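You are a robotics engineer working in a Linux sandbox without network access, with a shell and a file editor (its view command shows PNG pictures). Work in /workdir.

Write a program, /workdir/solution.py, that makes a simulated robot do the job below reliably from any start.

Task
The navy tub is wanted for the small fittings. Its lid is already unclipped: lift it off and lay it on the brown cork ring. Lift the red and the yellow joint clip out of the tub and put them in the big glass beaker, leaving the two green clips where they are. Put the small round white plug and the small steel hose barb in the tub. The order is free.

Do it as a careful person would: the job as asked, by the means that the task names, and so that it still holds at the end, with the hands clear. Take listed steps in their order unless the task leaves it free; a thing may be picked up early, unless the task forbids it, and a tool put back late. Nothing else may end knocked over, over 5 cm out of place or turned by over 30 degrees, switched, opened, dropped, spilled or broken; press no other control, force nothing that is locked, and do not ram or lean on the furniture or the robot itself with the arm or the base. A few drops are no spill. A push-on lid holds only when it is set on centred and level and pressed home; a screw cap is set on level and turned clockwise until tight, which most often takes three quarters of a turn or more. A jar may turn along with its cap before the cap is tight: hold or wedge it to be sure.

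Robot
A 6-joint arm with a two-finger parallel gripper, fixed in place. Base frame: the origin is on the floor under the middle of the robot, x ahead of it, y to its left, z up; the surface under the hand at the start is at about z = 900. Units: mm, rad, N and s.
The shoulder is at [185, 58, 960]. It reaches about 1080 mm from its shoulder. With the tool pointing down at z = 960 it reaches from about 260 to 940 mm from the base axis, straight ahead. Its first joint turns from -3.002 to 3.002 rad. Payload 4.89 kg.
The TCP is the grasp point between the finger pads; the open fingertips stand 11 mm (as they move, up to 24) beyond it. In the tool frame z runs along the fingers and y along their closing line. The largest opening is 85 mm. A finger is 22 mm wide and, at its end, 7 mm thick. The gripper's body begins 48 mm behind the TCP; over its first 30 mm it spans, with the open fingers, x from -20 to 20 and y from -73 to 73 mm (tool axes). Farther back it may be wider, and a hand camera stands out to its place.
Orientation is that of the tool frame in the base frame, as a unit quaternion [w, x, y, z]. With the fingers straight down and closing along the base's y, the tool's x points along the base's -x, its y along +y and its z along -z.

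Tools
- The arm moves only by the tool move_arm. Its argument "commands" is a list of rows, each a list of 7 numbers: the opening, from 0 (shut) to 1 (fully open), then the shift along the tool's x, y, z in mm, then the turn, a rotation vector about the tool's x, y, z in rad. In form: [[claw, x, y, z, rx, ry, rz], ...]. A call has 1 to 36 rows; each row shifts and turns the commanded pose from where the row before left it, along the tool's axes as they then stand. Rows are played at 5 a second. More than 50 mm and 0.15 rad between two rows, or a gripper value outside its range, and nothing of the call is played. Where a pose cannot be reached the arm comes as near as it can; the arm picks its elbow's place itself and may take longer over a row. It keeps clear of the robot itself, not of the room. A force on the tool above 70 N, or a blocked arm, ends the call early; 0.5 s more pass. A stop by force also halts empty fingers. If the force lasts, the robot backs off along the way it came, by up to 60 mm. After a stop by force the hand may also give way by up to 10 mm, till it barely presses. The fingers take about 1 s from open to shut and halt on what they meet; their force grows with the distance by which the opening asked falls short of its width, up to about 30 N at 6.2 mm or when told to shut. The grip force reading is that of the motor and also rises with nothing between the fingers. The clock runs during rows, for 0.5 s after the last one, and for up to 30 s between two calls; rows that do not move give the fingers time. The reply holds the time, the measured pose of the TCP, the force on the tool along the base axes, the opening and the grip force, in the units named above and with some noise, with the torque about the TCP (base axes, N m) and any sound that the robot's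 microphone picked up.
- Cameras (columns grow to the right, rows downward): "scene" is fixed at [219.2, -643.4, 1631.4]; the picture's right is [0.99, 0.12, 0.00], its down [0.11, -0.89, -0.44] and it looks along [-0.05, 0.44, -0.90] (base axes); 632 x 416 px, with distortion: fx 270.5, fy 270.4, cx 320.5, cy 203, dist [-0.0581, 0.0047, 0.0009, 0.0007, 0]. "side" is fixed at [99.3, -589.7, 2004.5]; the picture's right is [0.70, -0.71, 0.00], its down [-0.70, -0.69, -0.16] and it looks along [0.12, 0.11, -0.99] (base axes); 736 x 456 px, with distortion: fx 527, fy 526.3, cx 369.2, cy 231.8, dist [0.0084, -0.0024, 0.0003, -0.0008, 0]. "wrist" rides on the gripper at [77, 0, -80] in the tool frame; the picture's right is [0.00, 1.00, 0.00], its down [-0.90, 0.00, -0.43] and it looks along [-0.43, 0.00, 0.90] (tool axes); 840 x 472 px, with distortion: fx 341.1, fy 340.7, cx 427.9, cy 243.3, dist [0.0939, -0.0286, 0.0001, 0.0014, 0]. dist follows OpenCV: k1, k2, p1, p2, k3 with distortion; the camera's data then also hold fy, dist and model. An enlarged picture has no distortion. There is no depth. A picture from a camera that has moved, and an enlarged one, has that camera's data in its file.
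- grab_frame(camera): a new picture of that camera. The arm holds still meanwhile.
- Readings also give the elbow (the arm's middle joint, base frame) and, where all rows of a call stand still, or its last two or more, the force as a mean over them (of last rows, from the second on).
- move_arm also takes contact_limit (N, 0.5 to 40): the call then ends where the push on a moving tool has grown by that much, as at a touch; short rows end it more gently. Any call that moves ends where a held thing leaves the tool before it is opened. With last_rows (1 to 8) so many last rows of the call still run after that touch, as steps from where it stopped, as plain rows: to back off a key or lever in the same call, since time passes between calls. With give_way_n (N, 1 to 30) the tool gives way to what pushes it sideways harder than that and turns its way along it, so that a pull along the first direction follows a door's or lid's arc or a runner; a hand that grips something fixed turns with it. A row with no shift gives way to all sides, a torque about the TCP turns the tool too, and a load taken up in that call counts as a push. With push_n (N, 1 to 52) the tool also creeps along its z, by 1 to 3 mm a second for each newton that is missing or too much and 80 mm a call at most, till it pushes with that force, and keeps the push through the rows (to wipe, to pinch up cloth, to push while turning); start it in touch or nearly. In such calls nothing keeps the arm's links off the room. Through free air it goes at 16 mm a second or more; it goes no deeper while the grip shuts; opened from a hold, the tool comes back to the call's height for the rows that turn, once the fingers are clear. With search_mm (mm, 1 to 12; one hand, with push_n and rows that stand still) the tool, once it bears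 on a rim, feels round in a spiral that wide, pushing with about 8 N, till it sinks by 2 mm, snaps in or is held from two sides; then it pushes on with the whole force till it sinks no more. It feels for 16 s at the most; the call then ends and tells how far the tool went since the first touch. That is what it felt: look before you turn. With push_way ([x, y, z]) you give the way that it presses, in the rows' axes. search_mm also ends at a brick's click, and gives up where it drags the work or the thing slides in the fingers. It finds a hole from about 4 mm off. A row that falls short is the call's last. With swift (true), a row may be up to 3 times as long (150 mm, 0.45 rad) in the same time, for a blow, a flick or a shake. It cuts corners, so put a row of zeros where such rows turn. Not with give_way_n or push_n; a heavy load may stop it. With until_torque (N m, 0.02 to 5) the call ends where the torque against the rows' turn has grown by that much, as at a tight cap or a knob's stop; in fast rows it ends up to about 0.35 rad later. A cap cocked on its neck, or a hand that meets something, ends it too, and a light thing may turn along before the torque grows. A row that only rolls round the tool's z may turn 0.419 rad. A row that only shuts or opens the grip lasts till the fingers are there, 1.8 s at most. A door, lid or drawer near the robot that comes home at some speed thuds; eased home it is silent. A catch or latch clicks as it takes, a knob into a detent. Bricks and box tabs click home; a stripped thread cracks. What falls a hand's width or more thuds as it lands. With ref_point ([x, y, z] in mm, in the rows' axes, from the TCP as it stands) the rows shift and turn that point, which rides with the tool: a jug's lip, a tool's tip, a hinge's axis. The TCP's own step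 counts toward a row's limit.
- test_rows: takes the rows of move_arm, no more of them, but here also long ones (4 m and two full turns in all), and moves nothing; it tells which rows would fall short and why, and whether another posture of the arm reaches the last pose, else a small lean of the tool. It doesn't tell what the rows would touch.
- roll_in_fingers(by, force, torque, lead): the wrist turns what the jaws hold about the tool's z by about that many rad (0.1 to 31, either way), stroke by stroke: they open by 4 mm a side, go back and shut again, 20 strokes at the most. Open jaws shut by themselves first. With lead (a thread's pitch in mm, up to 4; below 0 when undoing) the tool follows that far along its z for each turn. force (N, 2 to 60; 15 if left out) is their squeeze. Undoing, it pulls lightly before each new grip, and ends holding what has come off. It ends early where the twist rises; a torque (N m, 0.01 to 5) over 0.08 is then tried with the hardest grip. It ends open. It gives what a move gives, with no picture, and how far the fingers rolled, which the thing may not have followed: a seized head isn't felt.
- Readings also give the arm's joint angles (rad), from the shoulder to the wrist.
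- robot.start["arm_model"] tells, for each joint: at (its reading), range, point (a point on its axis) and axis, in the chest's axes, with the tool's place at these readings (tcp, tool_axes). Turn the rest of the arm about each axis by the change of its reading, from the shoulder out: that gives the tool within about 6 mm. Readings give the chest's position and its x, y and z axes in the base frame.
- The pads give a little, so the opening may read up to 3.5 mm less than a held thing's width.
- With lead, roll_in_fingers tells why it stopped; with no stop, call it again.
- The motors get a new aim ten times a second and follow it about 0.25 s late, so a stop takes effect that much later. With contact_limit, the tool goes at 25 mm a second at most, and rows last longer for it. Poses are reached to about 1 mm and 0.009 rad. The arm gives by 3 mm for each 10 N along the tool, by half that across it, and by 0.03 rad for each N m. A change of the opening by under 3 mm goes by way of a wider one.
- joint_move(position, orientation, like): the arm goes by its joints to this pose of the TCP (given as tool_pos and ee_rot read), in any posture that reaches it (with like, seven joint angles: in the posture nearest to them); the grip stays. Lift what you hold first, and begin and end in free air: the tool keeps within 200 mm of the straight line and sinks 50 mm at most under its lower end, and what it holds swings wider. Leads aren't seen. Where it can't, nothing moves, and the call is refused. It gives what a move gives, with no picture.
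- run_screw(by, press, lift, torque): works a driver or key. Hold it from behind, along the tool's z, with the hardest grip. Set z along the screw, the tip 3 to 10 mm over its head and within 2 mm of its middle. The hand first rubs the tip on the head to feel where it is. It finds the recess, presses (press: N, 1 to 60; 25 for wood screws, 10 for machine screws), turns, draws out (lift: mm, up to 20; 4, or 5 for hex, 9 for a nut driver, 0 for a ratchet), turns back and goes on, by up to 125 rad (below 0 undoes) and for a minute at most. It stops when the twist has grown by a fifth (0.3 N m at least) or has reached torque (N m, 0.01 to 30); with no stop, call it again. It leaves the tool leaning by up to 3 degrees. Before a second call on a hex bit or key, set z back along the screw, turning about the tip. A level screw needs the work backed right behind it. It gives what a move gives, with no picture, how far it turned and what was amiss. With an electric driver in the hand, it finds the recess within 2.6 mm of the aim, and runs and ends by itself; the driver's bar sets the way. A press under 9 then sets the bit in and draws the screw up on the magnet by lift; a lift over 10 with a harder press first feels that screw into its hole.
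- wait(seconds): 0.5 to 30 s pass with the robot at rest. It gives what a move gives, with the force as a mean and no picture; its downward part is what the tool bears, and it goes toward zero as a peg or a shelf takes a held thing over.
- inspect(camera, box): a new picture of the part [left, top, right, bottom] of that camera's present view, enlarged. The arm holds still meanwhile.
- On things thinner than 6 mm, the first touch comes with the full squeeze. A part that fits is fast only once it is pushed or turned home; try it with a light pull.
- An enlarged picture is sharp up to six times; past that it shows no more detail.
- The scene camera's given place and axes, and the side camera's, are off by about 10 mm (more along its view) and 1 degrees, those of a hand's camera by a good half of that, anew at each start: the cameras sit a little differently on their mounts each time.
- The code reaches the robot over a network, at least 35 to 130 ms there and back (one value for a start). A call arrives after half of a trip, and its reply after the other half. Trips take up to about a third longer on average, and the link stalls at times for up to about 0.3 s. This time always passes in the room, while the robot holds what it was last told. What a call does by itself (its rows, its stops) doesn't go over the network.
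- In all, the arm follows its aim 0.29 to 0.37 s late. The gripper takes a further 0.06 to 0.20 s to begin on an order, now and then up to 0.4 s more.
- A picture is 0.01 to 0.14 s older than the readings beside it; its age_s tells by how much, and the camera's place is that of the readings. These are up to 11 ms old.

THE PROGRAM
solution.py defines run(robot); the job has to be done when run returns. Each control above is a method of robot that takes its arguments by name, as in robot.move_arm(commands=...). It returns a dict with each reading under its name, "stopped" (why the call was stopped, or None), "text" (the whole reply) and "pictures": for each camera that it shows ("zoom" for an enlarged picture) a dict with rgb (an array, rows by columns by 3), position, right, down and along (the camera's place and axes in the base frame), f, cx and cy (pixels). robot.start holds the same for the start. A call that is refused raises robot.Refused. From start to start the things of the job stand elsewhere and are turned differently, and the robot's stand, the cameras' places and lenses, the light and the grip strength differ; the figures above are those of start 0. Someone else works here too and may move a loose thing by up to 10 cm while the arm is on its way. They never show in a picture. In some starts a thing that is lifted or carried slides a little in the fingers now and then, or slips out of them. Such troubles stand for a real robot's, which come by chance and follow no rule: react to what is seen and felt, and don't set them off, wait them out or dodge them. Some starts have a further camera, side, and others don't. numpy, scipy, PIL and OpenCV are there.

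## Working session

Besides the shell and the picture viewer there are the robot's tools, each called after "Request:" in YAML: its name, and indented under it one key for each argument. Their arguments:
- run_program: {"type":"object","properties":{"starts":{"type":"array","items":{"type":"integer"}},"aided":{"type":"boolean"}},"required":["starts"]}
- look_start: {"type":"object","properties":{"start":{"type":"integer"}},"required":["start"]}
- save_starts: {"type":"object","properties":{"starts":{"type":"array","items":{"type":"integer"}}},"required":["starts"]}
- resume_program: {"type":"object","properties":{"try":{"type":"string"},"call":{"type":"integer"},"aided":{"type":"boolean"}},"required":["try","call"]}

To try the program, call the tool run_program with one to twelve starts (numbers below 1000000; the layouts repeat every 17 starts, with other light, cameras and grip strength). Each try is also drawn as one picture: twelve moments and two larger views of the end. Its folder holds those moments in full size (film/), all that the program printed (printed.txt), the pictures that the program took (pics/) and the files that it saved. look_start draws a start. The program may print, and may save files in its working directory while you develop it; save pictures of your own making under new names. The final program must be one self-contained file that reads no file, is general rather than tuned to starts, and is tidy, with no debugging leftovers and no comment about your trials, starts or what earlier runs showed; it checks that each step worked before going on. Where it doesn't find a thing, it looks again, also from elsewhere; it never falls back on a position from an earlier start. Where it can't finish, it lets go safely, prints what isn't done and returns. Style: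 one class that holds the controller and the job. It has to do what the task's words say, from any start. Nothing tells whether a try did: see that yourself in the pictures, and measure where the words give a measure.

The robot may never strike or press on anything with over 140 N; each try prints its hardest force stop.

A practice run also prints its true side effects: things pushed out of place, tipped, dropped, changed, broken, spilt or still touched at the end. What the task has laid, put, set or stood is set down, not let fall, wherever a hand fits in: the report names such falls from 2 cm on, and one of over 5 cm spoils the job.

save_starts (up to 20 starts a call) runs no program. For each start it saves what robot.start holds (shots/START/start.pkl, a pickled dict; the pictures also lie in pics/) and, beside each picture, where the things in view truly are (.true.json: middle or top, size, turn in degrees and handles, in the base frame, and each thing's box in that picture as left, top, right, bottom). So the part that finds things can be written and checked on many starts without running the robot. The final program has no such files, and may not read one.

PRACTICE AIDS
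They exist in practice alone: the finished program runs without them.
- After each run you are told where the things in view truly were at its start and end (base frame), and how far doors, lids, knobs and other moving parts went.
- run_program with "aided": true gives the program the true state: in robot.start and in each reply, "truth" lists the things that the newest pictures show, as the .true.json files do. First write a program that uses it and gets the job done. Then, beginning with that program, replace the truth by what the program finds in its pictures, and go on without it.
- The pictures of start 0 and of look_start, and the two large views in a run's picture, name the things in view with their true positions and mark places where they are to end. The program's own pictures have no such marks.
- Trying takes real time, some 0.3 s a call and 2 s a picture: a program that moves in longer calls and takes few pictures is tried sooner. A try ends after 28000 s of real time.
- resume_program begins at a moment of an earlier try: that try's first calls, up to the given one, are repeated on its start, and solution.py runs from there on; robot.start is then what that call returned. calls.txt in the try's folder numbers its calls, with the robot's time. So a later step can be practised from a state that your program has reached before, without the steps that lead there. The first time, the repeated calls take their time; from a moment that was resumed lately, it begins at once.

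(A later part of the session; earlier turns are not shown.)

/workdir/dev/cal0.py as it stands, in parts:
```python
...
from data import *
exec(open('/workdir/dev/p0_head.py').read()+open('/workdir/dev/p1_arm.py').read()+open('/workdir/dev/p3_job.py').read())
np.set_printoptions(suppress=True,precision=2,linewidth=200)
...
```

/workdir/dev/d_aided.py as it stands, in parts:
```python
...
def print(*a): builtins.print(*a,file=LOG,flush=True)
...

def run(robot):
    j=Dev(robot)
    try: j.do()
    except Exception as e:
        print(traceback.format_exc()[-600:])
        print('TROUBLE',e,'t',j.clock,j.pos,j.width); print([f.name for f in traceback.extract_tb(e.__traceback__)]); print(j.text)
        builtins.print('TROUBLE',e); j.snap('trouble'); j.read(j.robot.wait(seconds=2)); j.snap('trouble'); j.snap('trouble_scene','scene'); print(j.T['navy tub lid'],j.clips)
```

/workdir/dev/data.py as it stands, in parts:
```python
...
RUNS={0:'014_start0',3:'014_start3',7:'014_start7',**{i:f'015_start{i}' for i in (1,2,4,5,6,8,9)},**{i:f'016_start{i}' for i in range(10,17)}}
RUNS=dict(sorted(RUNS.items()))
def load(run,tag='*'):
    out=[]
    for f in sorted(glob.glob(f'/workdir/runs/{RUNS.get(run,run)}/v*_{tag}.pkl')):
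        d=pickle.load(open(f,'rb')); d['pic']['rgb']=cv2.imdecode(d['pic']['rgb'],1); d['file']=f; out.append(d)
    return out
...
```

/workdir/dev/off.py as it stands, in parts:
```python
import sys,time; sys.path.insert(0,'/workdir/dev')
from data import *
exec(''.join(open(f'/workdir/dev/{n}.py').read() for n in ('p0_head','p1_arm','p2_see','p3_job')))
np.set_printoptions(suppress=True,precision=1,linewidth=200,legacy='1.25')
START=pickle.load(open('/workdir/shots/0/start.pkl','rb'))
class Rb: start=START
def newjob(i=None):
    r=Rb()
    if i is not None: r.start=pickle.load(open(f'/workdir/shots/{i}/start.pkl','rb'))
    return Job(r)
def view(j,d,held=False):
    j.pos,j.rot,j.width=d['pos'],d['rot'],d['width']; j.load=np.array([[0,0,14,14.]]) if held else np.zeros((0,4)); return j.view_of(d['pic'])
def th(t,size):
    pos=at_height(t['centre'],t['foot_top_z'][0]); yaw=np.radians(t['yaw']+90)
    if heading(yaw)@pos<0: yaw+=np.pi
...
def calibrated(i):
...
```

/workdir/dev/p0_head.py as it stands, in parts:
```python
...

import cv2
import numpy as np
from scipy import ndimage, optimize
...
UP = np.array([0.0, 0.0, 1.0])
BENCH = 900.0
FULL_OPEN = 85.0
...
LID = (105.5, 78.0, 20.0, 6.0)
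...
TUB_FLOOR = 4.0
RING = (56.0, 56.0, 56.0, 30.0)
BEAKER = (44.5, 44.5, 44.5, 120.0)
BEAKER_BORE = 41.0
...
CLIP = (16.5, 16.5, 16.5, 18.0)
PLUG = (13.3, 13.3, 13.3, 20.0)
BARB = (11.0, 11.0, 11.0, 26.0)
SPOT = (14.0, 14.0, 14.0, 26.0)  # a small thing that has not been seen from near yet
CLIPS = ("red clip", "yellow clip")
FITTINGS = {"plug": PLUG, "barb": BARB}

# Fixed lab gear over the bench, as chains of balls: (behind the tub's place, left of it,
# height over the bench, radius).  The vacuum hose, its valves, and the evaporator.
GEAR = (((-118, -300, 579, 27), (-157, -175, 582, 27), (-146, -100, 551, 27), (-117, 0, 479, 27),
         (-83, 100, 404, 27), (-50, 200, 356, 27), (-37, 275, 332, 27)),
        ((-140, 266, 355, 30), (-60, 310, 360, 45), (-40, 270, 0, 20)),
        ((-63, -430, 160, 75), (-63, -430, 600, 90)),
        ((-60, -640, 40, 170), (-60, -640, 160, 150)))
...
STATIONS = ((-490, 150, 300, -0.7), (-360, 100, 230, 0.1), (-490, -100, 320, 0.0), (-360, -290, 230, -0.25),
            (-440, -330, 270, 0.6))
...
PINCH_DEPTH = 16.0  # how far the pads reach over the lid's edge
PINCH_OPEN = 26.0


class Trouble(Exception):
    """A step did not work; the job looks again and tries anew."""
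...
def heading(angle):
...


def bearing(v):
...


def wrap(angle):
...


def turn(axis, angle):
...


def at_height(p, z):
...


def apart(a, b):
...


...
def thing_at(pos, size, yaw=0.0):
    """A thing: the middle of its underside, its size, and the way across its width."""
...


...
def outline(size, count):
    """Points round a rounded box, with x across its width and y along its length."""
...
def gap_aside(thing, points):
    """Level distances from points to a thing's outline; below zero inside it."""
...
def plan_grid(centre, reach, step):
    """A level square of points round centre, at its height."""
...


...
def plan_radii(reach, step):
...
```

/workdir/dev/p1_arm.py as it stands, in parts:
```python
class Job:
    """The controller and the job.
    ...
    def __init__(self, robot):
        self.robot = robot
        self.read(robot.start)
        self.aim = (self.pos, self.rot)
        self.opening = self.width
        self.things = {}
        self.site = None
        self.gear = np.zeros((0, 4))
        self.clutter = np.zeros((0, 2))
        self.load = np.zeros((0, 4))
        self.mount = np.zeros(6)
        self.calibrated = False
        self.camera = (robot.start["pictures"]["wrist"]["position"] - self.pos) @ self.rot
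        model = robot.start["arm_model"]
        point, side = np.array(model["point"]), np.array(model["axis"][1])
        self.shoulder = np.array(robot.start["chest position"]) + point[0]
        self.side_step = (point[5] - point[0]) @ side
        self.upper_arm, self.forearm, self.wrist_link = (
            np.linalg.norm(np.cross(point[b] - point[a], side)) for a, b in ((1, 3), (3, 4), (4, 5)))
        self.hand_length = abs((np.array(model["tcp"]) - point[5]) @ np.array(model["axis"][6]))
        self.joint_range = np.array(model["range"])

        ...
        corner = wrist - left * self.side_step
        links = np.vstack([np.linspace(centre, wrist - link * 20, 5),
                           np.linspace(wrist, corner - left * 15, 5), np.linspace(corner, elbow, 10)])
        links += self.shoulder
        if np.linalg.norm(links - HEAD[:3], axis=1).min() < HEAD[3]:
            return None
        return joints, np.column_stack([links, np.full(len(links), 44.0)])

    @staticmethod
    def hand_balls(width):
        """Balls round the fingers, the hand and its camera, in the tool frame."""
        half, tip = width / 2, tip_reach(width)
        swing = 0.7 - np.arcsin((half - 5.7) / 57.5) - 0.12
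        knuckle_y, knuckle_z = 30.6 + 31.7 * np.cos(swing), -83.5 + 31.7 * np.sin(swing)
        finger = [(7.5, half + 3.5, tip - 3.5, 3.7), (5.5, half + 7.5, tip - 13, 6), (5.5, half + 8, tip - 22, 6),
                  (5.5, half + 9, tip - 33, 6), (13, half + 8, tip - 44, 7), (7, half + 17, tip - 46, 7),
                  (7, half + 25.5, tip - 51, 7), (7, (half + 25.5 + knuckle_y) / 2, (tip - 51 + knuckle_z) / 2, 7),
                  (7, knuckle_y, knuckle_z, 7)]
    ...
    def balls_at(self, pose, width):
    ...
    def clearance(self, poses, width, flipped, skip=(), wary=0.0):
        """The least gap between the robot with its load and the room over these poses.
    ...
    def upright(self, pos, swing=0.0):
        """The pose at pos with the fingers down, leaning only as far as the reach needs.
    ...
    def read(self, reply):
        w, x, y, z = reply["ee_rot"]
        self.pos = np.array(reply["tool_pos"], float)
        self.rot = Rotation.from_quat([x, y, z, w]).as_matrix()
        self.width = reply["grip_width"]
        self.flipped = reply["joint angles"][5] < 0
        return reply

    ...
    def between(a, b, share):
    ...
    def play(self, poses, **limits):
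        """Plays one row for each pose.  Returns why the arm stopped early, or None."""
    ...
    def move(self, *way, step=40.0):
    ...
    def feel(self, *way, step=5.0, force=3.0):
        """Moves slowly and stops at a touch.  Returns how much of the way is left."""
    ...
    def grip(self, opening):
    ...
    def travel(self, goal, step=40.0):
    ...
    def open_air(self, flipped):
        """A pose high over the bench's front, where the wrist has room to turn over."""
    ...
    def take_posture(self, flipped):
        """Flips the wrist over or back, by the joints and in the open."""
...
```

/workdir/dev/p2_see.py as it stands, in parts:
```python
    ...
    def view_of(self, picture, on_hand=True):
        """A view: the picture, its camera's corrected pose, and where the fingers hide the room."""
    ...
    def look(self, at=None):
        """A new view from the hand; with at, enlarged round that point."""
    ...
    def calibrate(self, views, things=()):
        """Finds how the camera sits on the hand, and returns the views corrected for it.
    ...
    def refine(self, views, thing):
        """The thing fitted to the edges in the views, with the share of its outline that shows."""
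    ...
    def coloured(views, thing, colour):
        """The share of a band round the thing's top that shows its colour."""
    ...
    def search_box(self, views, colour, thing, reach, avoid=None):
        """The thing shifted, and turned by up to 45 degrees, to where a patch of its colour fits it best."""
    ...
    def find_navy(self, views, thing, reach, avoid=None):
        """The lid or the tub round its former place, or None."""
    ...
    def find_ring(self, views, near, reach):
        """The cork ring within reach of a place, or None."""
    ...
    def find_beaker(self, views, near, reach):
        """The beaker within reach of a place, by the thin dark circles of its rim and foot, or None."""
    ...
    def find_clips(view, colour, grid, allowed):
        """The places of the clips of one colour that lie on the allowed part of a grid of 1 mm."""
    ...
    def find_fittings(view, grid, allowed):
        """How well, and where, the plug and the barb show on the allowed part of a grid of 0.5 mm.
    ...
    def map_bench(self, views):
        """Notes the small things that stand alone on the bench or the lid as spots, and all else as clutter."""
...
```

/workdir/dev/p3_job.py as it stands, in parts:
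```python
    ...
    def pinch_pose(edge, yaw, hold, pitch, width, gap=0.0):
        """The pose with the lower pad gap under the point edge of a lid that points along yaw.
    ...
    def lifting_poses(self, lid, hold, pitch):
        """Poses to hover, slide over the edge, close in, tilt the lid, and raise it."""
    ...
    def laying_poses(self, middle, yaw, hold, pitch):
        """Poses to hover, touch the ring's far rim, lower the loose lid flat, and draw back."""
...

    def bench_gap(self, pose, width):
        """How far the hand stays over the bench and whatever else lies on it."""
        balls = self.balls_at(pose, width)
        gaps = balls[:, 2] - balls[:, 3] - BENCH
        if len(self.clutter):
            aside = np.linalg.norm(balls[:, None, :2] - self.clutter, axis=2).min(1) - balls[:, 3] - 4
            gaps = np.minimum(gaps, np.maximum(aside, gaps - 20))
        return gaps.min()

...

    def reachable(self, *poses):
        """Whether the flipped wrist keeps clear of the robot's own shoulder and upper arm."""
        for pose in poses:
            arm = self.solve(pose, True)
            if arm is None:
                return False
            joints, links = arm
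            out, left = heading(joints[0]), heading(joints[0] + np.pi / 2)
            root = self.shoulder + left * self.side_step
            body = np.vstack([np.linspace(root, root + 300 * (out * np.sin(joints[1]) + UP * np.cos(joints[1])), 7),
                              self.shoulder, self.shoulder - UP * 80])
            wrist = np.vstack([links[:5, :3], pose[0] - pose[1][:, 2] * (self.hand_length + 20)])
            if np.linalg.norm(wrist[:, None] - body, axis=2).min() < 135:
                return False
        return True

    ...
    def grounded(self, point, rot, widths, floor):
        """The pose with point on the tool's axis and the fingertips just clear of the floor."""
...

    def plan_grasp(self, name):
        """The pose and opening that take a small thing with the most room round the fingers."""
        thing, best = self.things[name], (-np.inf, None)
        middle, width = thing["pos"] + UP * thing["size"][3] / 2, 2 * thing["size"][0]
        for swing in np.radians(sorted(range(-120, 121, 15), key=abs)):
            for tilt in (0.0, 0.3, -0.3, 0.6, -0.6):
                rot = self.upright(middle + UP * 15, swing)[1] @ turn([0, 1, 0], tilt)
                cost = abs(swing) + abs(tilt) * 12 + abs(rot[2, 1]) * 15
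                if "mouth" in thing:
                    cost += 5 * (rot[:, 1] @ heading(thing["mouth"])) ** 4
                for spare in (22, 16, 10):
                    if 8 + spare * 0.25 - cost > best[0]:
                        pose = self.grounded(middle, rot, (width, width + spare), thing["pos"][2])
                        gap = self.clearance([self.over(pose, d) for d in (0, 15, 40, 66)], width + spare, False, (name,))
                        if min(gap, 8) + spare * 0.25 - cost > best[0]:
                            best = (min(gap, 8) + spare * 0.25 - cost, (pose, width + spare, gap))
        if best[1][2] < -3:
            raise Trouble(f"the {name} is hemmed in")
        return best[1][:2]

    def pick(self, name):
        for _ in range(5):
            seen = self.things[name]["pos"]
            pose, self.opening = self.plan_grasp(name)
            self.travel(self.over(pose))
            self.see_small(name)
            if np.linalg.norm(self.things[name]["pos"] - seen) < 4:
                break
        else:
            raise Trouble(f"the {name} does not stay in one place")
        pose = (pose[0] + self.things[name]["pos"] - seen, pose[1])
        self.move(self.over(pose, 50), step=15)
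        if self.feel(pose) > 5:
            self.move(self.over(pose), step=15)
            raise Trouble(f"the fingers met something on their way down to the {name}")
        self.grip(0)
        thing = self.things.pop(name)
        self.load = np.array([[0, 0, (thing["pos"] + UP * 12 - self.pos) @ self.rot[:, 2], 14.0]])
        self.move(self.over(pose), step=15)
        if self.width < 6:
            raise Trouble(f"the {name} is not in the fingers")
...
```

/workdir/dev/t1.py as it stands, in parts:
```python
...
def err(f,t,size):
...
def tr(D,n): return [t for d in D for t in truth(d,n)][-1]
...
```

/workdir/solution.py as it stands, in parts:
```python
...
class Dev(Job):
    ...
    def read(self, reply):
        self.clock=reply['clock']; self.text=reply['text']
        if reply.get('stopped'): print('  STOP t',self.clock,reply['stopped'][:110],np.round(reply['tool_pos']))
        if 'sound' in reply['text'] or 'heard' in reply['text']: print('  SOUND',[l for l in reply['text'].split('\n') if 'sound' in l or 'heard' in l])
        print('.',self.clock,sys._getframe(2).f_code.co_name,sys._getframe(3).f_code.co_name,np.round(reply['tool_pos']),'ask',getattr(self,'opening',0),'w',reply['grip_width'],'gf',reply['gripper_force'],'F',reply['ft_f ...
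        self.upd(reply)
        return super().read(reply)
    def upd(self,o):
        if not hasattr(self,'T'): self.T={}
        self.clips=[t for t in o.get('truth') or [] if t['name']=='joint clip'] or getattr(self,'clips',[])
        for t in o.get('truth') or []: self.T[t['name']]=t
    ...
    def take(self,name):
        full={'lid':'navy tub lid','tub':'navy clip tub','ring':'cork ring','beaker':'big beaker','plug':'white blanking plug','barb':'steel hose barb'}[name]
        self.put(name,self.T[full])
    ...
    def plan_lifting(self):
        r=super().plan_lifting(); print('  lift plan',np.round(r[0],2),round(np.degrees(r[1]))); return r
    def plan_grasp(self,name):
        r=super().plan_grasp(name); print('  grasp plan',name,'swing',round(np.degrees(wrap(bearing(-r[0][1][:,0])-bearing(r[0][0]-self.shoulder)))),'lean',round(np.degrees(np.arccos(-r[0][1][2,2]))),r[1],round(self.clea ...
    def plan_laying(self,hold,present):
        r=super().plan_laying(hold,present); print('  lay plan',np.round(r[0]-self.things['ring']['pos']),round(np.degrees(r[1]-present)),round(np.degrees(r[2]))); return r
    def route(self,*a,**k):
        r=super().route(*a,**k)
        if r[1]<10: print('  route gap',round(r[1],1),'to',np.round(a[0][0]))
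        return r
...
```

```bash
cd /workdir/dev && python - <<'E'
s=open('old/p3_job.py').read()
def part(a,b): return s[s.index(a):s.index(b)]
poses=part('    @staticmethod\n    def pinch_pose','    def bench_gap')
reachable=part('    def reachable','    @staticmethod\n    def outline')
over=part('    @staticmethod\n    def over','    def plan_grasp')
new='''
    # ------------------------------------------------------------------ looking round

    def on_bench(self, offsets):
        """The points that lie so far behind the tub's first place, left of it, and over the bench."""
        return self.site["pos"] + np.asarray(offsets, float) @ turn(UP, self.site["yaw"]).T

    def need(self, name, found):
        """Keeps a thing that was looked for.  Returns how far it is from where it was thought to be."""
        if found is None:
            raise Trouble(f"the {name} is not in sight")
        former, self.things[name] = self.things.get(name, found), found
        if name == "lid" and self.covered:
            self.things["tub"] = thing_at(at_height(found["pos"] + heading(found["yaw"]) * LID_SHIFT, BENCH),
                                          TUB, found["yaw"])
        return apart(former["pos"], found["pos"])

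    def place_gear(self):
        self.site = self.things["tub"]
        balls = np.vstack([np.linspace(a, b, 6) for chain in GEAR for a, b in zip(chain, chain[1:])])
        self.gear = np.column_stack([self.on_bench(balls[:, :3]), balls[:, 3]])

    def find_site(self):
        """Finds the lid roughly with all the cameras, taking the hand aside till it shows."""
        pictures = self.robot.start["pictures"]
        for aside in (0.0, -0.8, 0.8, 0.0):
            views = [self.view_of(picture, name == "wrist") for name, picture in pictures.items()]
            patch = thing_at(at_height(self.shoulder + (600, 0, 0), BENCH + TUB[3]), (90, 90, 90, LID[3]))
            pos = self.search_box(views, "navy", patch, 850)["pos"]
            lid = self.search_box(views, "navy", thing_at(pos, LID, bearing(pos - self.shoulder)), 60)
            if max(self.coloured([view], lid, "navy") for view in views) > 0.6:
                self.need("lid", lid)
                return self.place_gear()
            self.move(self.upright(at_height(self.shoulder + heading(aside) * 380, BENCH + 300)))
            pictures = {name: self.robot.grab_frame(camera=name)["pictures"][name] for name in pictures}
        raise Trouble("the tub is not in sight")

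    def tour(self, number):
        """Views over the bench from several stations, which shift from one tour to the next."""
        self.take_posture(False)
        self.opening = FULL_OPEN
        views = []
        for *place, facing in STATIONS:
            pos = self.on_bench(place + heading(2.4 * number) * min(number, 2) * 20)
            swing = self.site["yaw"] + facing + 0.15 * np.sin(2 * number) - bearing(pos - self.shoulder)
            try:
                self.travel(self.upright(pos, swing))
                views.append(self.look())
            except Trouble as trouble:
                print(f"A viewpoint is left out: {trouble}.")
        if len(views) < 2:
            raise Trouble("the bench cannot be looked over")
        return views

    def take_stock(self, number):
        """Finds the big things anew, and the small ones that lie about."""
        if self.site is None:
            self.find_site()
        views, front = self.tour(number), self.on_bench((-350, -130, 0))
        if not self.calibrated:
            views = self.calibrate(views)
        if self.covered:
            self.need("lid", self.find_navy(views, self.things["lid"], 150))
            self.need("ring", self.find_ring(views, front, 480))
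        else:
            self.check_lid(views)
        if not self.calibrated:
            views, self.calibrated = self.calibrate(views, (self.things["lid"], self.things["ring"])), True
            for name in ("lid", "ring"):
                self.need(name, self.refine(views, self.things[name]))
            self.place_gear()
        self.need("beaker", self.find_beaker(views, front, 480))
        self.map_bench(views)

    def check_lid(self, views):
        """Finds the lid that has left the tub, level on the ring or else on the bench."""
        fits = [self.find_navy(views, dict(self.things["lid"], pos=at_height(self.things["ring"]["pos"], height)),
                               reach, self.things["tub"]) for height, reach in ((BENCH + RING[3], 60), (BENCH, 300))]
        lid = max(filter(None, fits), key=lambda fitted: fitted["share"], default=None)
        self.need("lid", lid)
        if lid["pos"][2] > BENCH and apart(lid["pos"], self.things["ring"]["pos"]) < RING[0] - 15:
            self.done.add("lid")

    def look_down(self, point, heights):
        """Brings the camera straight over a point, from whichever side has room, and looks closely."""
        poses = []
        for height in heights:
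            for swing in (0.0, 0.8, -0.8, 1.6, -1.6):
                rot = self.upright(point + UP * height, swing)[1]
                poses.append((point + UP * (height - self.camera[2]) - rot @ self.camera, rot))
        self.opening = FULL_OPEN
        self.travel(max(poses, key=lambda pose: min(self.clearance([pose], FULL_OPEN, False), 15)))
        return self.look(point + UP * 10)

    def look_in_tub(self):
        """Finds the tub and what lies in it."""
        self.opening = FULL_OPEN
        self.things = {name: thing for name, thing in self.things.items()
                       if name in BIG or gap_aside(self.things["tub"], thing["pos"]) > 0}
        for _ in range(3):
            tub = self.things["tub"]
            pos = tub["pos"] + UP * 100 - heading(tub["yaw"] + np.pi / 2) * 15
            self.travel(self.upright(pos, tub["yaw"] - bearing(pos - self.shoulder)))
            view = self.look()
            if self.need("tub", self.find_navy([view], tub, 120, self.things["lid"])) < 15:
                break
        tub = self.things["tub"]
        grid = plan_grid(tub["pos"] + UP * TUB_FLOOR, 135, 1.0)
        for colour in (*CLIPS, "green clip"):
            for number, place in enumerate(self.find_clips(view, colour, grid, gap_aside(tub, grid) < 0)):
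                self.things[colour + " too" * number] = thing_at(place, CLIP)
        grid = plan_grid(tub["pos"] + UP * TUB_FLOOR, 135, 0.5)
        for name, (score, place) in self.find_fittings(view, grid, gap_aside(tub, grid) < -12).items():
            if score > SURE:
                self.things[name] = thing_at(place, SPOT)
                self.done.add(name)

    def look_in_beaker(self):
        """Ticks off the clips that lie in the beaker."""
        view = self.look_down(self.things["beaker"]["pos"], (BEAKER[3] + 70,))
        grid = plan_grid(self.things["beaker"]["pos"] + UP * 3, 70, 1.0)
        inside = gap_aside(self.things["beaker"], grid) < 0
        self.done.update(name for name in CLIPS if self.find_clips(view, name, grid, inside))

    def identify(self, spot):
        """Looks closely at a spot, and gives it its name if it is a thing of the job.  Returns that, or None."""
        view = self.look_down(self.things[spot]["pos"], (150, 110, 80))
        pos = self.things.pop(spot)["pos"]
        found = [(1.0, name, thing_at(place, CLIP)) for name in CLIPS
                 for place in self.find_clips(view, name, plan_grid(pos, 60, 1.0), plan_radii(60, 1.0) < 35)]
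        fittings = self.find_fittings(view, plan_grid(pos, 50, 0.5), plan_radii(50, 0.5) < 22)
        found += [(score, name, thing_at(place, FITTINGS[name])) for name, (score, place) in fittings.items()]
        score, name, thing = max(found, key=lambda entry: entry[0])
        if score < SURE or name in self.done:
            self.clutter = np.vstack([self.clutter, pos[:2]])
            return None
        self.things[name] = thing
        return name

    # ------------------------------------------------------------------ the lid

'''+poses+'''    def clutter_gap(self, pose, width):
        """How far the hand stays from the low things on the bench that are no part of the job."""
        if not len(self.clutter):
            return np.inf
        balls = self.balls_at(pose, width)
        aside = np.linalg.norm(balls[:, None, :2] - self.clutter, axis=2).min(1)
        return (np.maximum(aside, balls[:, 2] - BENCH - 20) - balls[:, 3]).min()

    def low_gap(self, pose, width):
        """A measure of the room under a hand that is level and low over the bench."""
        balls = self.balls_at(pose, width)
        return min((balls[:, 2] - balls[:, 3]).min() - BENCH + 8, max(self.clutter_gap(pose, width) + 4, 2.5))

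    def plan_lifting(self):
        """Where to pinch the lid's overhanging edge, and how steeply, so that all stays clear."""
        best = (-np.inf, None, None, -np.inf)
        for along in (0, -15, 15, -30, 30, -45, 45, -60, 60, -72, 72):
            skews = np.radians([0, 12, 24]) * -np.sign(along or 1)
            for skew, side, pitch in product(skews, (1, -1), np.radians([23, 29, 36])):
                cost = abs(along) * 0.06 + abs(skew) * 4 + (pitch - 0.4) * 35 + (side < 0) * 0.2
                if 15 - cost > best[0]:
                    poses = self.lifting_poses(self.things["lid"], (along, skew, side), pitch)
                    gap = min(self.clearance(poses[:3], PINCH_OPEN, True, ("lid", "tub")), 15,
                              self.clearance(poses[3:], 10, True, ("lid", "tub")), self.low_gap(poses[2], PINCH_OPEN))
                    if gap - cost > best[0]:
                        best = (gap - cost, (along, skew, side), pitch, gap)
        if best[3] < 2:
            raise Trouble("the lid's edge is hemmed in")
        return best[1:3]

    def plan_laying(self, hold, present):
        """Where, which way round and how steeply to lay the lid so that all stays clear."""
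        ring, best = self.things["ring"], (-np.inf, None, -np.inf)
        others = [(outline(thing["size"], 60) @ turn(UP, thing["yaw"]).T + thing["pos"], 1 if name in BIG else 0.4)
                  for name, thing in self.things.items() if name != "ring"]
        load, self.load = self.load, NO_LOAD
        for swing in np.radians(sorted(range(-75, 76, 5), key=abs)):
            yaw = present + swing
            for shift in [np.zeros(3)] + [heading(a) * r for r in (8, 16) for a in np.arange(8) * np.pi / 4 + yaw]:
                lid = thing_at(at_height(ring["pos"] + shift, BENCH + RING[3]), LID, yaw)
                room = min([gap_aside(lid, points).min() * weight for points, weight in others] + [16])
                for pitch in np.radians([29, 36]):
                    cost = abs(swing) * 3 + np.linalg.norm(shift) * 0.45 + (pitch - 0.5) * 15
                    if room - cost > best[0]:
                        poses = self.laying_poses(lid["pos"], yaw, hold, pitch)
                        gap = min(self.clearance(poses[:2] + poses[6:], 24, True, ("ring",)), room,
                                  self.low_gap(poses[6], 24))
                        if gap - cost > best[0] and self.reachable(poses[0], poses[6]):
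                            best = (gap - cost, (lid, poses), gap)
        self.load = load
        if best[2] < -5:
            raise Trouble("there is no room for the lid on the ring")
        return best[1]

'''+reachable+'''    def ring_has_moved(self, found):
        if found is None or apart(found["pos"], self.things["ring"]["pos"]) < 12:
            return False
        self.things["ring"] = found
        return True

    def lift_lid(self):
        """Pinches the lid's edge and raises it.  Returns the hold and the poses that led there."""
        self.opening = PINCH_OPEN
        self.take_posture(True)
        for _ in range(4):
            hold, pitch = self.plan_lifting()
            self.travel(self.lifting_poses(self.things["lid"], hold, pitch)[0])
            views = [self.look()]
            shift = self.need("lid", self.find_navy(views, self.things["lid"], 120))
            if not self.ring_has_moved(self.find_ring(views, self.things["ring"]["pos"], 110)) and shift < 10:
                break
        else:
            raise Trouble("the lid does not stay in one place")
        poses = hover, before, around, closed, tilted, raised = self.lifting_poses(self.things["lid"], hold, pitch)
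        self.move(self.between(self.aim, before, 0.6), step=25)
        if self.feel(before, around) > 4:
            self.move(before, hover, step=12)
            raise Trouble("the hand met something on its way to the lid's edge")
        self.opening = 15
        self.move(closed, step=5)
        self.opening = 0
        self.move(tilted, raised, step=22)
        if not 3 < self.width < 10:
            raise Trouble("the lid is not in the fingers")
        flat = self.pinch_pose(np.array([-LID[1], hold[0], 0]), 0.0, hold, 0.0, LID[3])
        rim = (outline(LID, 28) + UP * 3 - flat[0]) @ flat[1]
        self.load = np.column_stack([rim, np.full(len(rim), 4.0)])
        return hold, poses

    def lay_lid(self, hold, yaw):
        """Brings the lid down on the ring and slips the fingers off it."""
        for number in range(5):
            lid, (hover, touch, loose, half, looser, flat, free, back, clear) = self.plan_laying(hold, yaw)
            self.travel((hover[0] + (UP * 30 - heading(lid["yaw"]) * 50) * (number % 2), hover[1]), step=25)
            found = self.find_ring([self.look()], self.things["ring"]["pos"], 120)
            if found is None or self.ring_has_moved(found):
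                continue
            self.check_hold("lid")
            self.move(hover, self.between(hover, touch, 0.7), step=15)
            self.feel(touch, step=4)
            found = self.refine([self.look()], self.things["ring"])
            if number > 0 or (found["share"] > 0.3 and apart(found["pos"], self.things["ring"]["pos"]) < 15):
                break
            self.move(hover, step=15)
        else:
            raise Trouble("the ring is not in sight")
        self.load, self.things["lid"] = NO_LOAD, lid
        self.opening = 16
        self.move(loose, half, step=14)
        self.opening = 24
        self.move(looser, flat, free, step=14)
        self.move(back, step=8)
        self.move(clear, step=25)

    def move_lid(self):
        """Takes the lid to the ring; where that fails, it goes back on the tub."""
        hold, (hover, before, around, closed, tilted, raised) = self.lift_lid()
        lid, self.covered = self.things.pop("lid"), False
        try:
            self.lay_lid(hold, lid["yaw"])
        except Trouble:
            if self.holding():
                self.travel(raised, step=25)
                self.move(tilted, step=12)
                self.load, self.covered = NO_LOAD, True
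                for self.opening, pose in ((15, closed), (PINCH_OPEN, around), (PINCH_OPEN, before)):
                    self.move(pose, step=8)
                self.move(hover, step=20)
            raise
        finally:
            self.things.setdefault("lid", lid)

    # ------------------------------------------------------------------ the small things

'''+over+'''    def plan_grasp(self, name):
        """The pose and opening that take a small thing with the most room round the fingers."""
        thing, best = self.things[name], (-np.inf, None, None, -np.inf)
        middle, width = thing["pos"] + UP * thing["size"][3] / 2, 2 * thing["size"][0]
        for swing, tilt in product(np.radians(sorted(range(-120, 121, 15), key=abs)), (0.0, 0.3, -0.3, 0.6, -0.6)):
            rot = self.upright(middle + UP * 15, swing)[1] @ turn([0, 1, 0], tilt)
            for spare in (22, 16, 10):
                cost = abs(swing) + abs(tilt) * 12 + abs(rot[2, 1]) * 15 - spare * 0.25
                if 8 - cost > best[0]:
                    pose = self.grounded(middle, rot, (width, width + spare), thing["pos"][2])
                    way = [self.over(pose, distance) for distance in (0, 15, 40, 66)]
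                    gap = min(self.clearance(way, width + spare, False, (name,)), 8,
                              max(self.clutter_gap(pose, width + spare), -2))
                    if gap - cost > best[0]:
                        best = (gap - cost, pose, width + spare, gap)
        if best[3] < -3:
            raise Trouble(f"the {name} is hemmed in")
        return best[1:3]

    def holding(self):
        if len(self.load):
            self.grip(0)
            if self.width < 3:
                self.load = NO_LOAD
        return len(self.load) > 0

    def check_hold(self, name):
        if self.width < 3:
            raise Trouble(f"the {name} is not in the fingers")

    def pick(self, name):
        """Takes a small thing up.  Returns the pose in which it was gripped."""
        pose, self.opening = self.plan_grasp(name)
        self.travel(self.over(pose))
        pos = self.things[name]["pos"]
        if name in CLIPS:
            places = self.find_clips(self.look(), name, plan_grid(pos, 70, 1.0), plan_radii(70, 1.0) < 45)
            if not places or apart(places[0], pos) > 10:
                raise Trouble(f"the {name} is not where it was")
            pose = (pose[0] + places[0] - pos, pose[1])
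        self.move(self.over(pose, 50), step=15)
        if self.feel(pose) > 5:
            self.move(self.over(pose), step=15)
            raise Trouble(f"the fingers met something on their way down to the {name}")
        self.grip(0)
        del self.things[name]
        self.load = np.array([[0, 0, (pos + UP * 12 - self.pos) @ self.rot[:, 2], 14.0]])
        self.move(self.over(pose), step=15)
        self.check_hold(name)
        return pose

    def release(self, spare):
        self.grip(self.width + spare)
        self.load = NO_LOAD

    def set_down(self, pose):
        """From over this pose, stands the held thing on the floor there and draws back."""
        self.move(self.over(pose, 45), step=15)
        self.feel(self.over(pose, 12), self.over(pose, -4), step=3)
        self.release(12)
        self.move(self.over(pose), step=12)

    def put_in_beaker(self, name):
        """Lets the clip go as deep in the beaker as the hand fits."""
        balls = self.hand_balls(self.width + 6)
        wide = balls[np.hypot(balls[:, 0], balls[:, 1]) + balls[:, 3] > BEAKER_BORE - 2]
        lowest = (wide[:, 2] + wide[:, 3]).max() + 2

        def over_rim(height):
            return self.upright(self.things["beaker"]["pos"] + UP * (BEAKER[3] + height))

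        def find():
            return self.find_beaker([self.look()], self.things["beaker"]["pos"], 130)

        found = self.things["beaker"]
        for _ in range(5):
            self.travel(over_rim(65 if found else 130), step=30)
            found = find()
            if found is None or self.need("beaker", found) > 8:
                continue
            self.check_hold(name)
            above = over_rim(65)
            self.move(above, over_rim(48), step=15)
            if self.feel(over_rim(lowest)) < 12:
                found = find()
                if found and self.need("beaker", found) < 10:
                    self.release(6)
                    self.play([self.aim] * 2)
                    return self.move(above, step=12)
            self.move(above, step=15)
        raise Trouble("the hand does not get into the beaker")

    def free_spot(self):
        """The pose that stands the held thing on the tub's floor with the most room."""
        tub, best = self.things["tub"], (-np.inf, None)
        floor = tub["pos"][2] + TUB_FLOOR
        for x, y, swing in product(range(-40, 41, 10), range(-60, 61, 10), np.radians([0, 40, -40])):
            spot = at_height(tub["pos"] + turn(UP, tub["yaw"]) @ (x, y, 0), floor + 12)
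            cost = np.hypot(x, y) * 0.04 + x * 0.02 + abs(swing) * 2
            if 15 - cost > best[0]:
                pose = self.grounded(spot, self.upright(spot + UP * 12, swing)[1], (self.width,), floor)
                gap = min(self.clearance([self.over(pose, d) for d in (0, 25, 66)], self.width + 12, False), 15)
                if gap - cost > best[0]:
                    best = (gap - cost, pose)
        return best[1]

    def put_in_tub(self, name):
        pose = self.free_spot()
        self.travel(self.over(pose), step=30)
        if self.need("tub", self.find_navy([self.look()], self.things["tub"], 120, self.things["lid"])) > 10:
            raise Trouble("the tub is not where it was")
        self.check_hold(name)
        self.set_down(pose)

    def carry(self, name):
        """Takes a small thing to its place and looks for it there; where that fails, it goes back."""
        put, check = ((self.put_in_beaker, self.look_in_beaker) if name in CLIPS else
                      (self.put_in_tub, self.look_in_tub))
        pose = self.pick(name)
        try:
            put(name)
        except Trouble:
            if self.holding():
                self.travel(self.over(pose), step=30)
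                self.set_down(pose)
            raise
        check()

    # ------------------------------------------------------------------ the job

    def move_clip(self, name):
        self.look_in_tub()
        if name in self.things:
            self.carry(name)
        else:
            self.look_in_beaker()

    def clear_spot(self, spot):
        name = self.identify(spot)
        if name:
            self.carry(name)

    def work(self, number):
        """One round: looks the bench over, and tries each step that can be done now."""
        self.take_stock(number)
        if self.covered:
            return self.move_lid()
        for name in CLIPS:
            if name not in self.done:
                self.attempt(self.move_clip, name)
        self.look_in_tub()
        for spot in [name for name in self.things if name.startswith("spot")]:
            if not self.done.issuperset((*CLIPS, *FITTINGS)):
                self.attempt(self.clear_spot, spot)

    def let_go(self):
        """Lowers whatever is still held onto what is below it, and frees the hand."""
        if self.holding():
            start = self.aim
            self.feel((at_height(start[0], BENCH), start[1]))
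            self.release(20)
            self.move(self.over(self.aim, 30), self.over(start, 30), step=15)

    def attempt(self, step, *arguments):
        try:
            step(*arguments)
        except (Trouble, self.robot.Refused) as trouble:
            print(f"Trouble: {trouble}.")
            if step != self.let_go:
                self.attempt(self.let_go)

    def withdraw(self):
        if self.site is not None:
            self.travel(self.open_air(self.flipped))

    def do(self):
        """Works in rounds till all is done, or till several rounds in a row have brought nothing."""
        number = idle = 0
        while len(self.done) < len(STEPS) and idle < 6:
            before = len(self.done)
            self.attempt(self.work, number)
            number, idle = number + 1, 0 if len(self.done) > before else idle + 1
        self.attempt(self.withdraw)
        left = [text for name, text in STEPS.items() if name not in self.done]
        print("Not done: " + "; ".join(left) + "." if left else "The job is done.")
'''
open('p3_job.py','w').write(new)
p='p0_head.py'; s=open(p).read()
s=s.replace('import cv2\n','from itertools import product\n\nimport cv2\n')
s=s.replace('''FITTINGS = {"plug": PLUG, "barb": BARB}
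''','''FITTINGS = {"plug": PLUG, "barb": BARB}
BIG = ("lid", "tub", "ring", "beaker")
STEPS = {"lid": "the lid on the cork ring", "red clip": "the red clip in the beaker",
         "yellow clip": "the yellow clip in the beaker", "plug": "the plug in the tub",
         "barb": "the hose barb in the tub"}
''')
s=s.replace('''TUB = (''','''LID_SHIFT = 21.0  # the unclipped lid overhangs the tub's front by this much
TUB = (''')
s=s.replace('''PINCH_OPEN = 26.0
''','''PINCH_OPEN = 26.0
SURE = 0.45  # the least score at which a fitting counts as seen
NO_LOAD = np.zeros((0, 4))
''')
open(p,'w').write(s)
p='p1_arm.py'; s=open(p).read()
s=s.replace("self.load = np.zeros((0, 4))","self.load = NO_LOAD").replace("        self.site = None\n","        self.done = set()\n        self.covered = True\n        self.site = None\n")
open(p,'w').write(s)
open('p9_tail.py','w').write('''

def run(robot):
    Job(robot).do()
''')
E
cat > t6.py <<'E'
from off import *
from t1 import tr,err
ims=[]
class R2:
    def __init__(s,st): s.start=st
for i in RUNS:
    t0=time.time(); j=newjob(i); j.find_site(); D=load(i,'survey'); out=[i,'first',err(j.things['lid'],tr(D,'tub lid'),LID)]
    V=[view(j,d) for d in D]; j.tour=lambda n:V; j.take_stock(0)
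    out+=[err(j.things[n],tr(D,f),s) for n,f,s in (('lid','tub lid',LID),('ring','cork',RING),('beaker','beaker',BEAKER))]
    for n,t in j.things.items():
        if n.startswith('spot'):
            d={k:apart(t['pos'],tr(D,k)['centre']) for k in ('plug','barb')}; k=min(d,key=d.get)
            out+=[f'{k} {d[k]:.1f}' if d[k]<15 else str(np.round((t['pos']-j.site['pos'])@turn(UP,j.site['yaw']))[:2])]
    print(*out,len(j.clutter),round(time.time()-t0,1))
E
python t6.py
```

```text
0 first (-14.1, -2.8,-1.5) (  1.8, -1.5, 0.1) (  2.4, -0.0) (  0.5,  0.5) barb 1.3 plug 3.0 [ 60. 135.] 483 2.3
1 first (-12.7, -2.8,-1.5) (  0.4, -1.7, 0.0) ( -0.7, -0.8) (  1.0, -0.4) [41. 84.] barb 1.9 [117. 130.] [-362. -321.] plug 2.6 [-116. -540.] 495 2.4
2 first (  1.0,  5.0,-2.7) (  0.4, -1.7,-0.1) ( -1.4, -1.0) (  1.5, -0.4) [41. 88.] [  69. -335.] [126. 120.] [-118. -539.] 626 2.4
3 first ( -2.8,  1.6,-0.5) ( -8.4,  0.9,-0.2) ( -1.5,  0.5) (  0.6,  1.9) barb 3.0 [-390. -287.] [ 73. 138.] [-136.    8.] 377 3.2
4 first (  7.1, -2.9, 3.5) ( -0.5, -1.2,-0.2) ( -1.9, -0.8) (  0.3, -1.8) [39. 88.] [39. -7.] [ 71. 137.] plug 2.9 447 2.5
5 first ( -3.5,  0.7,-1.7) (  0.2, -0.0,-0.1) ( -4.0,  0.3) (  1.1, -2.3) barb 1.6 [-290. -447.] [ 71. 140.] [-250. -389.] [-145.   -3.] 426 2.5
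6 first (  7.1,  4.4, 4.2) (  3.2, -0.8, 0.2) (  5.1,  1.0) ( -0.9,  0.8) [41. 88.] barb 0.1 [41.  3.] [ 62. 132.] plug 0.4 [-123.  -69.] 402 2.2
7 first (  3.4,  0.7,-2.5) (  0.4,  0.0, 0.3) ( -2.0, -0.0) (  3.0, -1.4) [38. 88.] barb 3.7 plug 11.2 [ 61. 136.] [-145.   60.] 479 2.5
8 first (  1.1, -4.9, 0.8) (  1.5, -1.1,-0.0) ( -0.7, -0.4) ( -1.4,  1.6) [  75. -337.] plug 10.9 [-400. -322.] 724 2.6
9 first ( -3.5,  0.8,-1.1) ( -1.0, -2.5, 0.0) ( -3.0, -1.4) ( -1.4, -4.1) barb 5.5 [-257. -523.] plug 7.4 [-100.  113.] [-69. 120.] [-148.   59.] 392 2.5
10 first (  1.0, -4.9, 0.7) (  0.1, -1.1, 0.1) ( -1.2, -0.5) ( -2.9,  0.4) barb 1.9 [ 83. 148.] [-116. -384.] 620 2.6
11 first ( -4.0,  5.2, 2.5) (  1.7, -1.3,-0.2) ( -0.3, -0.9) (  2.4, -0.8) [-332. -516.] plug 1.5 [-279. -369.] [-344. -393.] [-248. -430.] 506 2.6
12 first (  5.9, -5.1,-0.7) ( -7.8, -0.8, 0.4) ( -2.6, -0.4) (  0.6, -2.0) plug 1.2 [ 82. 142.] [-135.   54.] 493 2.5
13 first ( -5.6, -2.9,-2.4) (  3.4, -0.8, 0.1) ( -0.1, -0.6) (  2.1,  0.6) [42. 84.] [144. -18.] [119. 124.] barb 2.2 plug 0.8 [-290. -446.] 538 2.6
14 first ( 11.0,  4.9,-2.5) (  1.2, -0.0, 0.1) ( -1.0, -0.0) (  1.3,  0.8) barb 3.1 plug 6.0 [40. -1.] [ 67. 139.] 524 2.4
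15 first (  4.2, -5.8, 0.4) (  1.9, -1.0, 0.1) (  2.9,  0.3) (  1.5, -3.6) barb 1.1 plug 4.0 [ 63. 134.] 350 2.4
16 first ( -2.1,  0.8,-1.1) (  1.2, -1.2, 0.1) ( -2.0, -0.7) (  1.7,  0.2) [144. -15.] [  54. -336.] plug 7.8 [-142.    5.] 586 2.7
```

```bash
cd /workdir/dev && cat > d_log.py <<'E'


import pickle, traceback, builtins, sys
LOG=open('log.txt','w')
def print(*a): builtins.print(*a,file=LOG,flush=True)
np.set_printoptions(suppress=True,precision=1,linewidth=200,legacy='1.25')
FULL={'lid':'navy tub lid','tub':'navy clip tub','ring':'cork ring','beaker':'big beaker','plug':'white blanking plug','barb':'steel hose barb'}
class Spy:
    def __init__(s,r): s.r=r; s.start=r.start; s.Refused=r.Refused; s.n=0; s.T={}; s.clips=[]; s.upd(r.start)
    def upd(s,o):
        s.clips=[t for t in o.get('truth') or [] if t['name']=='joint clip'] or s.clips
        for t in o.get('truth') or []:
            p=s.T.get(t['name'])
            if p and t['name'] in FULL.values() and t['name']!='navy tub lid' and apart(p['centre'],t['centre'])>8 and not len(s.j.load): print('  (moved',t['name'],p['centre'],t['centre'],t['tilt'],')')
            s.T[t['name']]=t
    def __getattr__(s,k):
        def f(**a):
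            o=getattr(s.r,k)(**a); s.upd(o)
            if k in('grab_frame','inspect'):
                fr=[x.name for x in traceback.extract_stack() if x.name not in('f','look','look_down','find','<listcomp>','<dictcomp>')]; tag=fr[-1]+('Z' if k=='inspect' else '')
                p=list(o['pictures'].values())[0]; q=dict(p); q['rgb']=cv2.imencode('.png',p['rgb'])[1]; j=s.j
                pickle.dump(dict(pic=q,pos=j.pos,rot=j.rot,width=j.width,load=j.load,mount=j.mount,things=dict(j.things),site=j.site,truth=o.get('truth'),tag=tag),open(f'v{s.n:03d}_{tag}.pkl','wb')); s.n+=1
            return o
        return f
class Dev(Job):
    clock=0
    def read(self, reply):
        self.clock=reply['clock']; self.text=reply['text']; super().read(reply)
        fr=[x.name for x in traceback.extract_stack()][-5:-1]
        if reply.get('stopped'): print('  STOP t',self.clock,fr[:2],reply['stopped'][:110],np.round(reply['tool_pos']))
        if 'sound' in reply['text'] or 'heard' in reply['text']: print('  SOUND',self.clock,[l for l in reply['text'].split('\n') if 'sound' in l or 'heard' in l])
        if hasattr(self,'aim'): print('.',self.clock,*fr[:3],np.round(self.pos),'e',self.pos-self.aim[0],round(Rotation.from_matrix(self.rot.T@self.aim[1]).magnitude()*1000),'ask',round(self.opening),'w',reply['grip_width'],'F',reply['ft_force'])
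        return reply
    def err(self,name,t):
        if 'clip' in name: T=min(self.robot.clips,key=lambda c:apart(c['centre'],t['pos']),default=None)
        else: T=self.robot.T.get(FULL.get(name))
        return '' if T is None else f"ERR {apart(T['centre'],t['pos']):.1f} {(t['pos']-T['centre'])[:2]@turn(UP,self.site['yaw'] if self.site else 0)[:2,:2]}"
    def need(self,name,found):
        if found: print('  see',name,sys._getframe(1).f_code.co_name,np.round(found['pos']),round(found.get('share',0),2),self.err(name,found))
        return super().need(name,found)
    def find_ring(self,*a):
        r=super().find_ring(*a); print('  ring',sys._getframe(1).f_code.co_name,r and (round(r['share'],2),self.err('ring',r))); return r
    def find_fittings(self,*a):
        r=super().find_fittings(*a); print('  fittings',sys._getframe(1).f_code.co_name,{k:(round(float(v[0]),2),self.err(k,dict(pos=v[1]))[:9]) for k,v in r.items()}); return r
    def map_bench(self,v):
        super().map_bench(v); print('  spots',[np.round((t['pos']-self.site['pos'])@turn(UP,self.site['yaw'])).astype(int).tolist() for n,t in self.things.items() if 'spot' in n])
    def work(self,n):
        print('ROUND',n,'t',self.clock,sorted(self.done)); super().work(n)
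    def plan_lifting(self):
        r=super().plan_lifting(); print('  lift plan',np.round(r[0],2).tolist(),round(np.degrees(r[1]))); return r
    def plan_grasp(self,name):
        r=super().plan_grasp(name); print('  grasp plan',name,self.err(name,self.things[name]),'swing',round(np.degrees(wrap(bearing(-r[0][1][:,0])-bearing(r[0][0]-self.shoulder)))),'lean',round(np.degrees(np.arccos(-r[0][1][2,2]))),r[1],round(self.clearance([r[0]],r[1],False,(name,)),1)); return r
    def plan_laying(self,hold,present):
        r=super().plan_laying(hold,present); print('  lay plan',np.round(r[0]['pos']-self.things['ring']['pos']),round(np.degrees(r[0]['yaw']-present))); return r
    def route(self,*a,**k):
        r=super().route(*a,**k)
        if r[1]<10: print('  route gap',round(r[1],1),'to',np.round(a[0][0]))
        return r
    def pick(self,name):
        r=super().pick(name); print('  picked',name,'t',self.clock,'w',self.width); return r


def run(robot):
    s=Spy(robot); j=s.j=Dev(s)
    try: j.do()
    except Exception as e:
        print(traceback.format_exc()[-900:]); builtins.print('CRASH',repr(e))
    print('END t',j.clock,sorted(j.done)); builtins.print(len(j.done),'done')
E
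cat > build.sh <<'E'
cd /workdir/dev; if [ "$1" = dev ]; then T=d_log.py; else T=p9_tail.py; fi; cat p0_head.py p1_arm.py p2_see.py p3_job.py $T > ../solution.py; python -m py_compile ../solution.py
E
cat > ev.sh <<'E'
for d in "$@"; do echo "== $d $(grep END $d/log.txt | cut -c1-16) rounds $(grep -c ROUND $d/log.txt)"; grep -v '^\. ' $d/log.txt | grep -E 'STOP|SOUND|Trouble|Not done|left out|route gap|Error|\(moved|ERR ([5-9]|[0-9][0-9]+)\.' | grep -v fittings | sed 's/; the commanded pose[^[]*/ /; s/stopped in row [0-9]*: //; s/the force on the tool changed by as much as was asked/TOUCH/' | cut -c1-200; done
E
bash build.sh dev
```

```text
(no output)
```

Request:
run_program:
  starts: [17,26]
  aided: true

```text
start 17: the program ran to its end; ended at 537 s after 283 calls; force stops 0; side effects: none; picture: runs/017_start17/film.png
truly, at the start (base frame, mm): navy tub lid middle [597.0, -618.0, 943.0], turned -135.0 degrees; cork ring middle [506.0, -481.0, 915.0], turned -70.0 degrees; big beaker middle [19.0, -651.0, 960.0], turned 29.0 degrees; white blanking plug middle [91.0, -479.0, 910.0], turned -92.0 degrees; navy clip tub middle [613.0, -631.0, 920.0], turned -132.0 degrees; steel hose barb middle [252.0, -423.0, 913.0], turned -101.0 degrees
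truly, at the end (base frame, mm): navy tub lid middle [496.0, -482.0, 933.0], turned -112.0 degrees; cork ring middle [506.0, -481.0, 915.0], turned -70.0 degrees; joint clip middle [204.0, -769.0, 916.0], turned -57.0 degrees; big beaker middle [19.0, -651.0, 960.0], turned 29.0 degrees; joint clip middle [22.0, -661.0, 916.0], turned -156.0 degrees; white blanking plug middle [606.0, -598.0, 914.0], turned -54.0 degrees; navy clip tub middle [613.0, -632.0, 920.0], turned -132.0 degrees; steel hose barb middle [617.0, -631.0, 917.0], turned -87.0 degrees; marker pen middle [580.0, -325.0, 909.0], turned -110.0 degrees
truly, parts that move: black joint clamp turns from 0 (shut) to 100 (open) degrees: 0 at the start, 0 to 0 on the way, 0 at the end; joint clamp lock screw turns from 0 (shut) to 180 (open) degrees: 0 at the start, 0 to 0 on the way, 0 at the end; stirrer dial turns from 0 (shut) to 270 (open) degrees: 0 at the start, 0 to 0 on the way, 0 at the end; small flange clamp wing nut turns from 0 (shut) to 180 (open) degrees: -0 at the start, -0 to -0 on the way, -0 at the end; big flange clamp turns from 0 (shut) to 60 (open) degrees: -0 at the start, -0 to -0 on the way, -0 at the end; mantle heat switch turns from 0 (shut) to 24 (open) degrees: -0 at the start, -0 to -0 on the way, -0 at the end; big flange clamp wing nut turns from 0 (shut) to 180 (open) degrees: 0 at the start, 0 to 0 on the way, 0 at the end
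4 done

start 26: the program ran to its end; ended at 278 s after 139 calls; force stops 0; side effects: none; picture: runs/017_start26/film.png
truly, at the start (base frame, mm): navy tub lid middle [632.0, -653.0, 943.0], turned -135.0 degrees; cork ring middle [416.0, -335.0, 915.0], turned 177.0 degrees; big beaker middle [140.0, -729.0, 960.0], turned 124.0 degrees; white blanking plug middle [155.0, -455.0, 910.0], turned 117.0 degrees; navy clip tub middle [649.0, -667.0, 920.0], turned -132.0 degrees; steel hose barb middle [209.0, -346.0, 913.0], turned -30.0 degrees
truly, at the end (base frame, mm): navy tub lid middle [415.0, -339.0, 933.0], turned -146.0 degrees; cork ring middle [416.0, -335.0, 915.0], turned 177.0 degrees; big beaker middle [140.0, -729.0, 960.0], turned 124.0 degrees; white blanking plug middle [644.0, -622.0, 914.0], turned 148.0 degrees; navy clip tub middle [649.0, -667.0, 920.0], turned -132.0 degrees; steel hose barb middle [650.0, -668.0, 917.0], turned -9.0 degrees; marker pen middle [615.0, -361.0, 909.0], turned -110.0 degrees
truly, parts that move: yellow vent valve turns from 0 (shut) to 90 (open) degrees: 0 at the start, 0 to 0 on the way, 0 at the end; red vacuum valve turns from 0 (shut) to 90 (open) degrees: 0 at the start, 0 to 0 on the way, 0 at the end; black joint clamp turns from 0 (shut) to 100 (open) degrees: 0 at the start, 0 to 0 on the way, 0 at the end; joint clamp lock screw turns from 0 (shut) to 180 (open) degrees: 0 at the start, 0 to 0 on the way, 0 at the end; stirrer dial turns from 0 (shut) to 270 (open) degrees: 0 at the start, 0 to 0 on the way, 0 at the end; big flange clamp turns from 0 (shut) to 60 (open) degrees: -0 at the start, -0 to -0 on the way, -0 at the end; mantle heat switch turns from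 0 (shut) to 24 (open) degrees: -0 at the start, -0 to -0 on the way, -0 at the end
5 done
```

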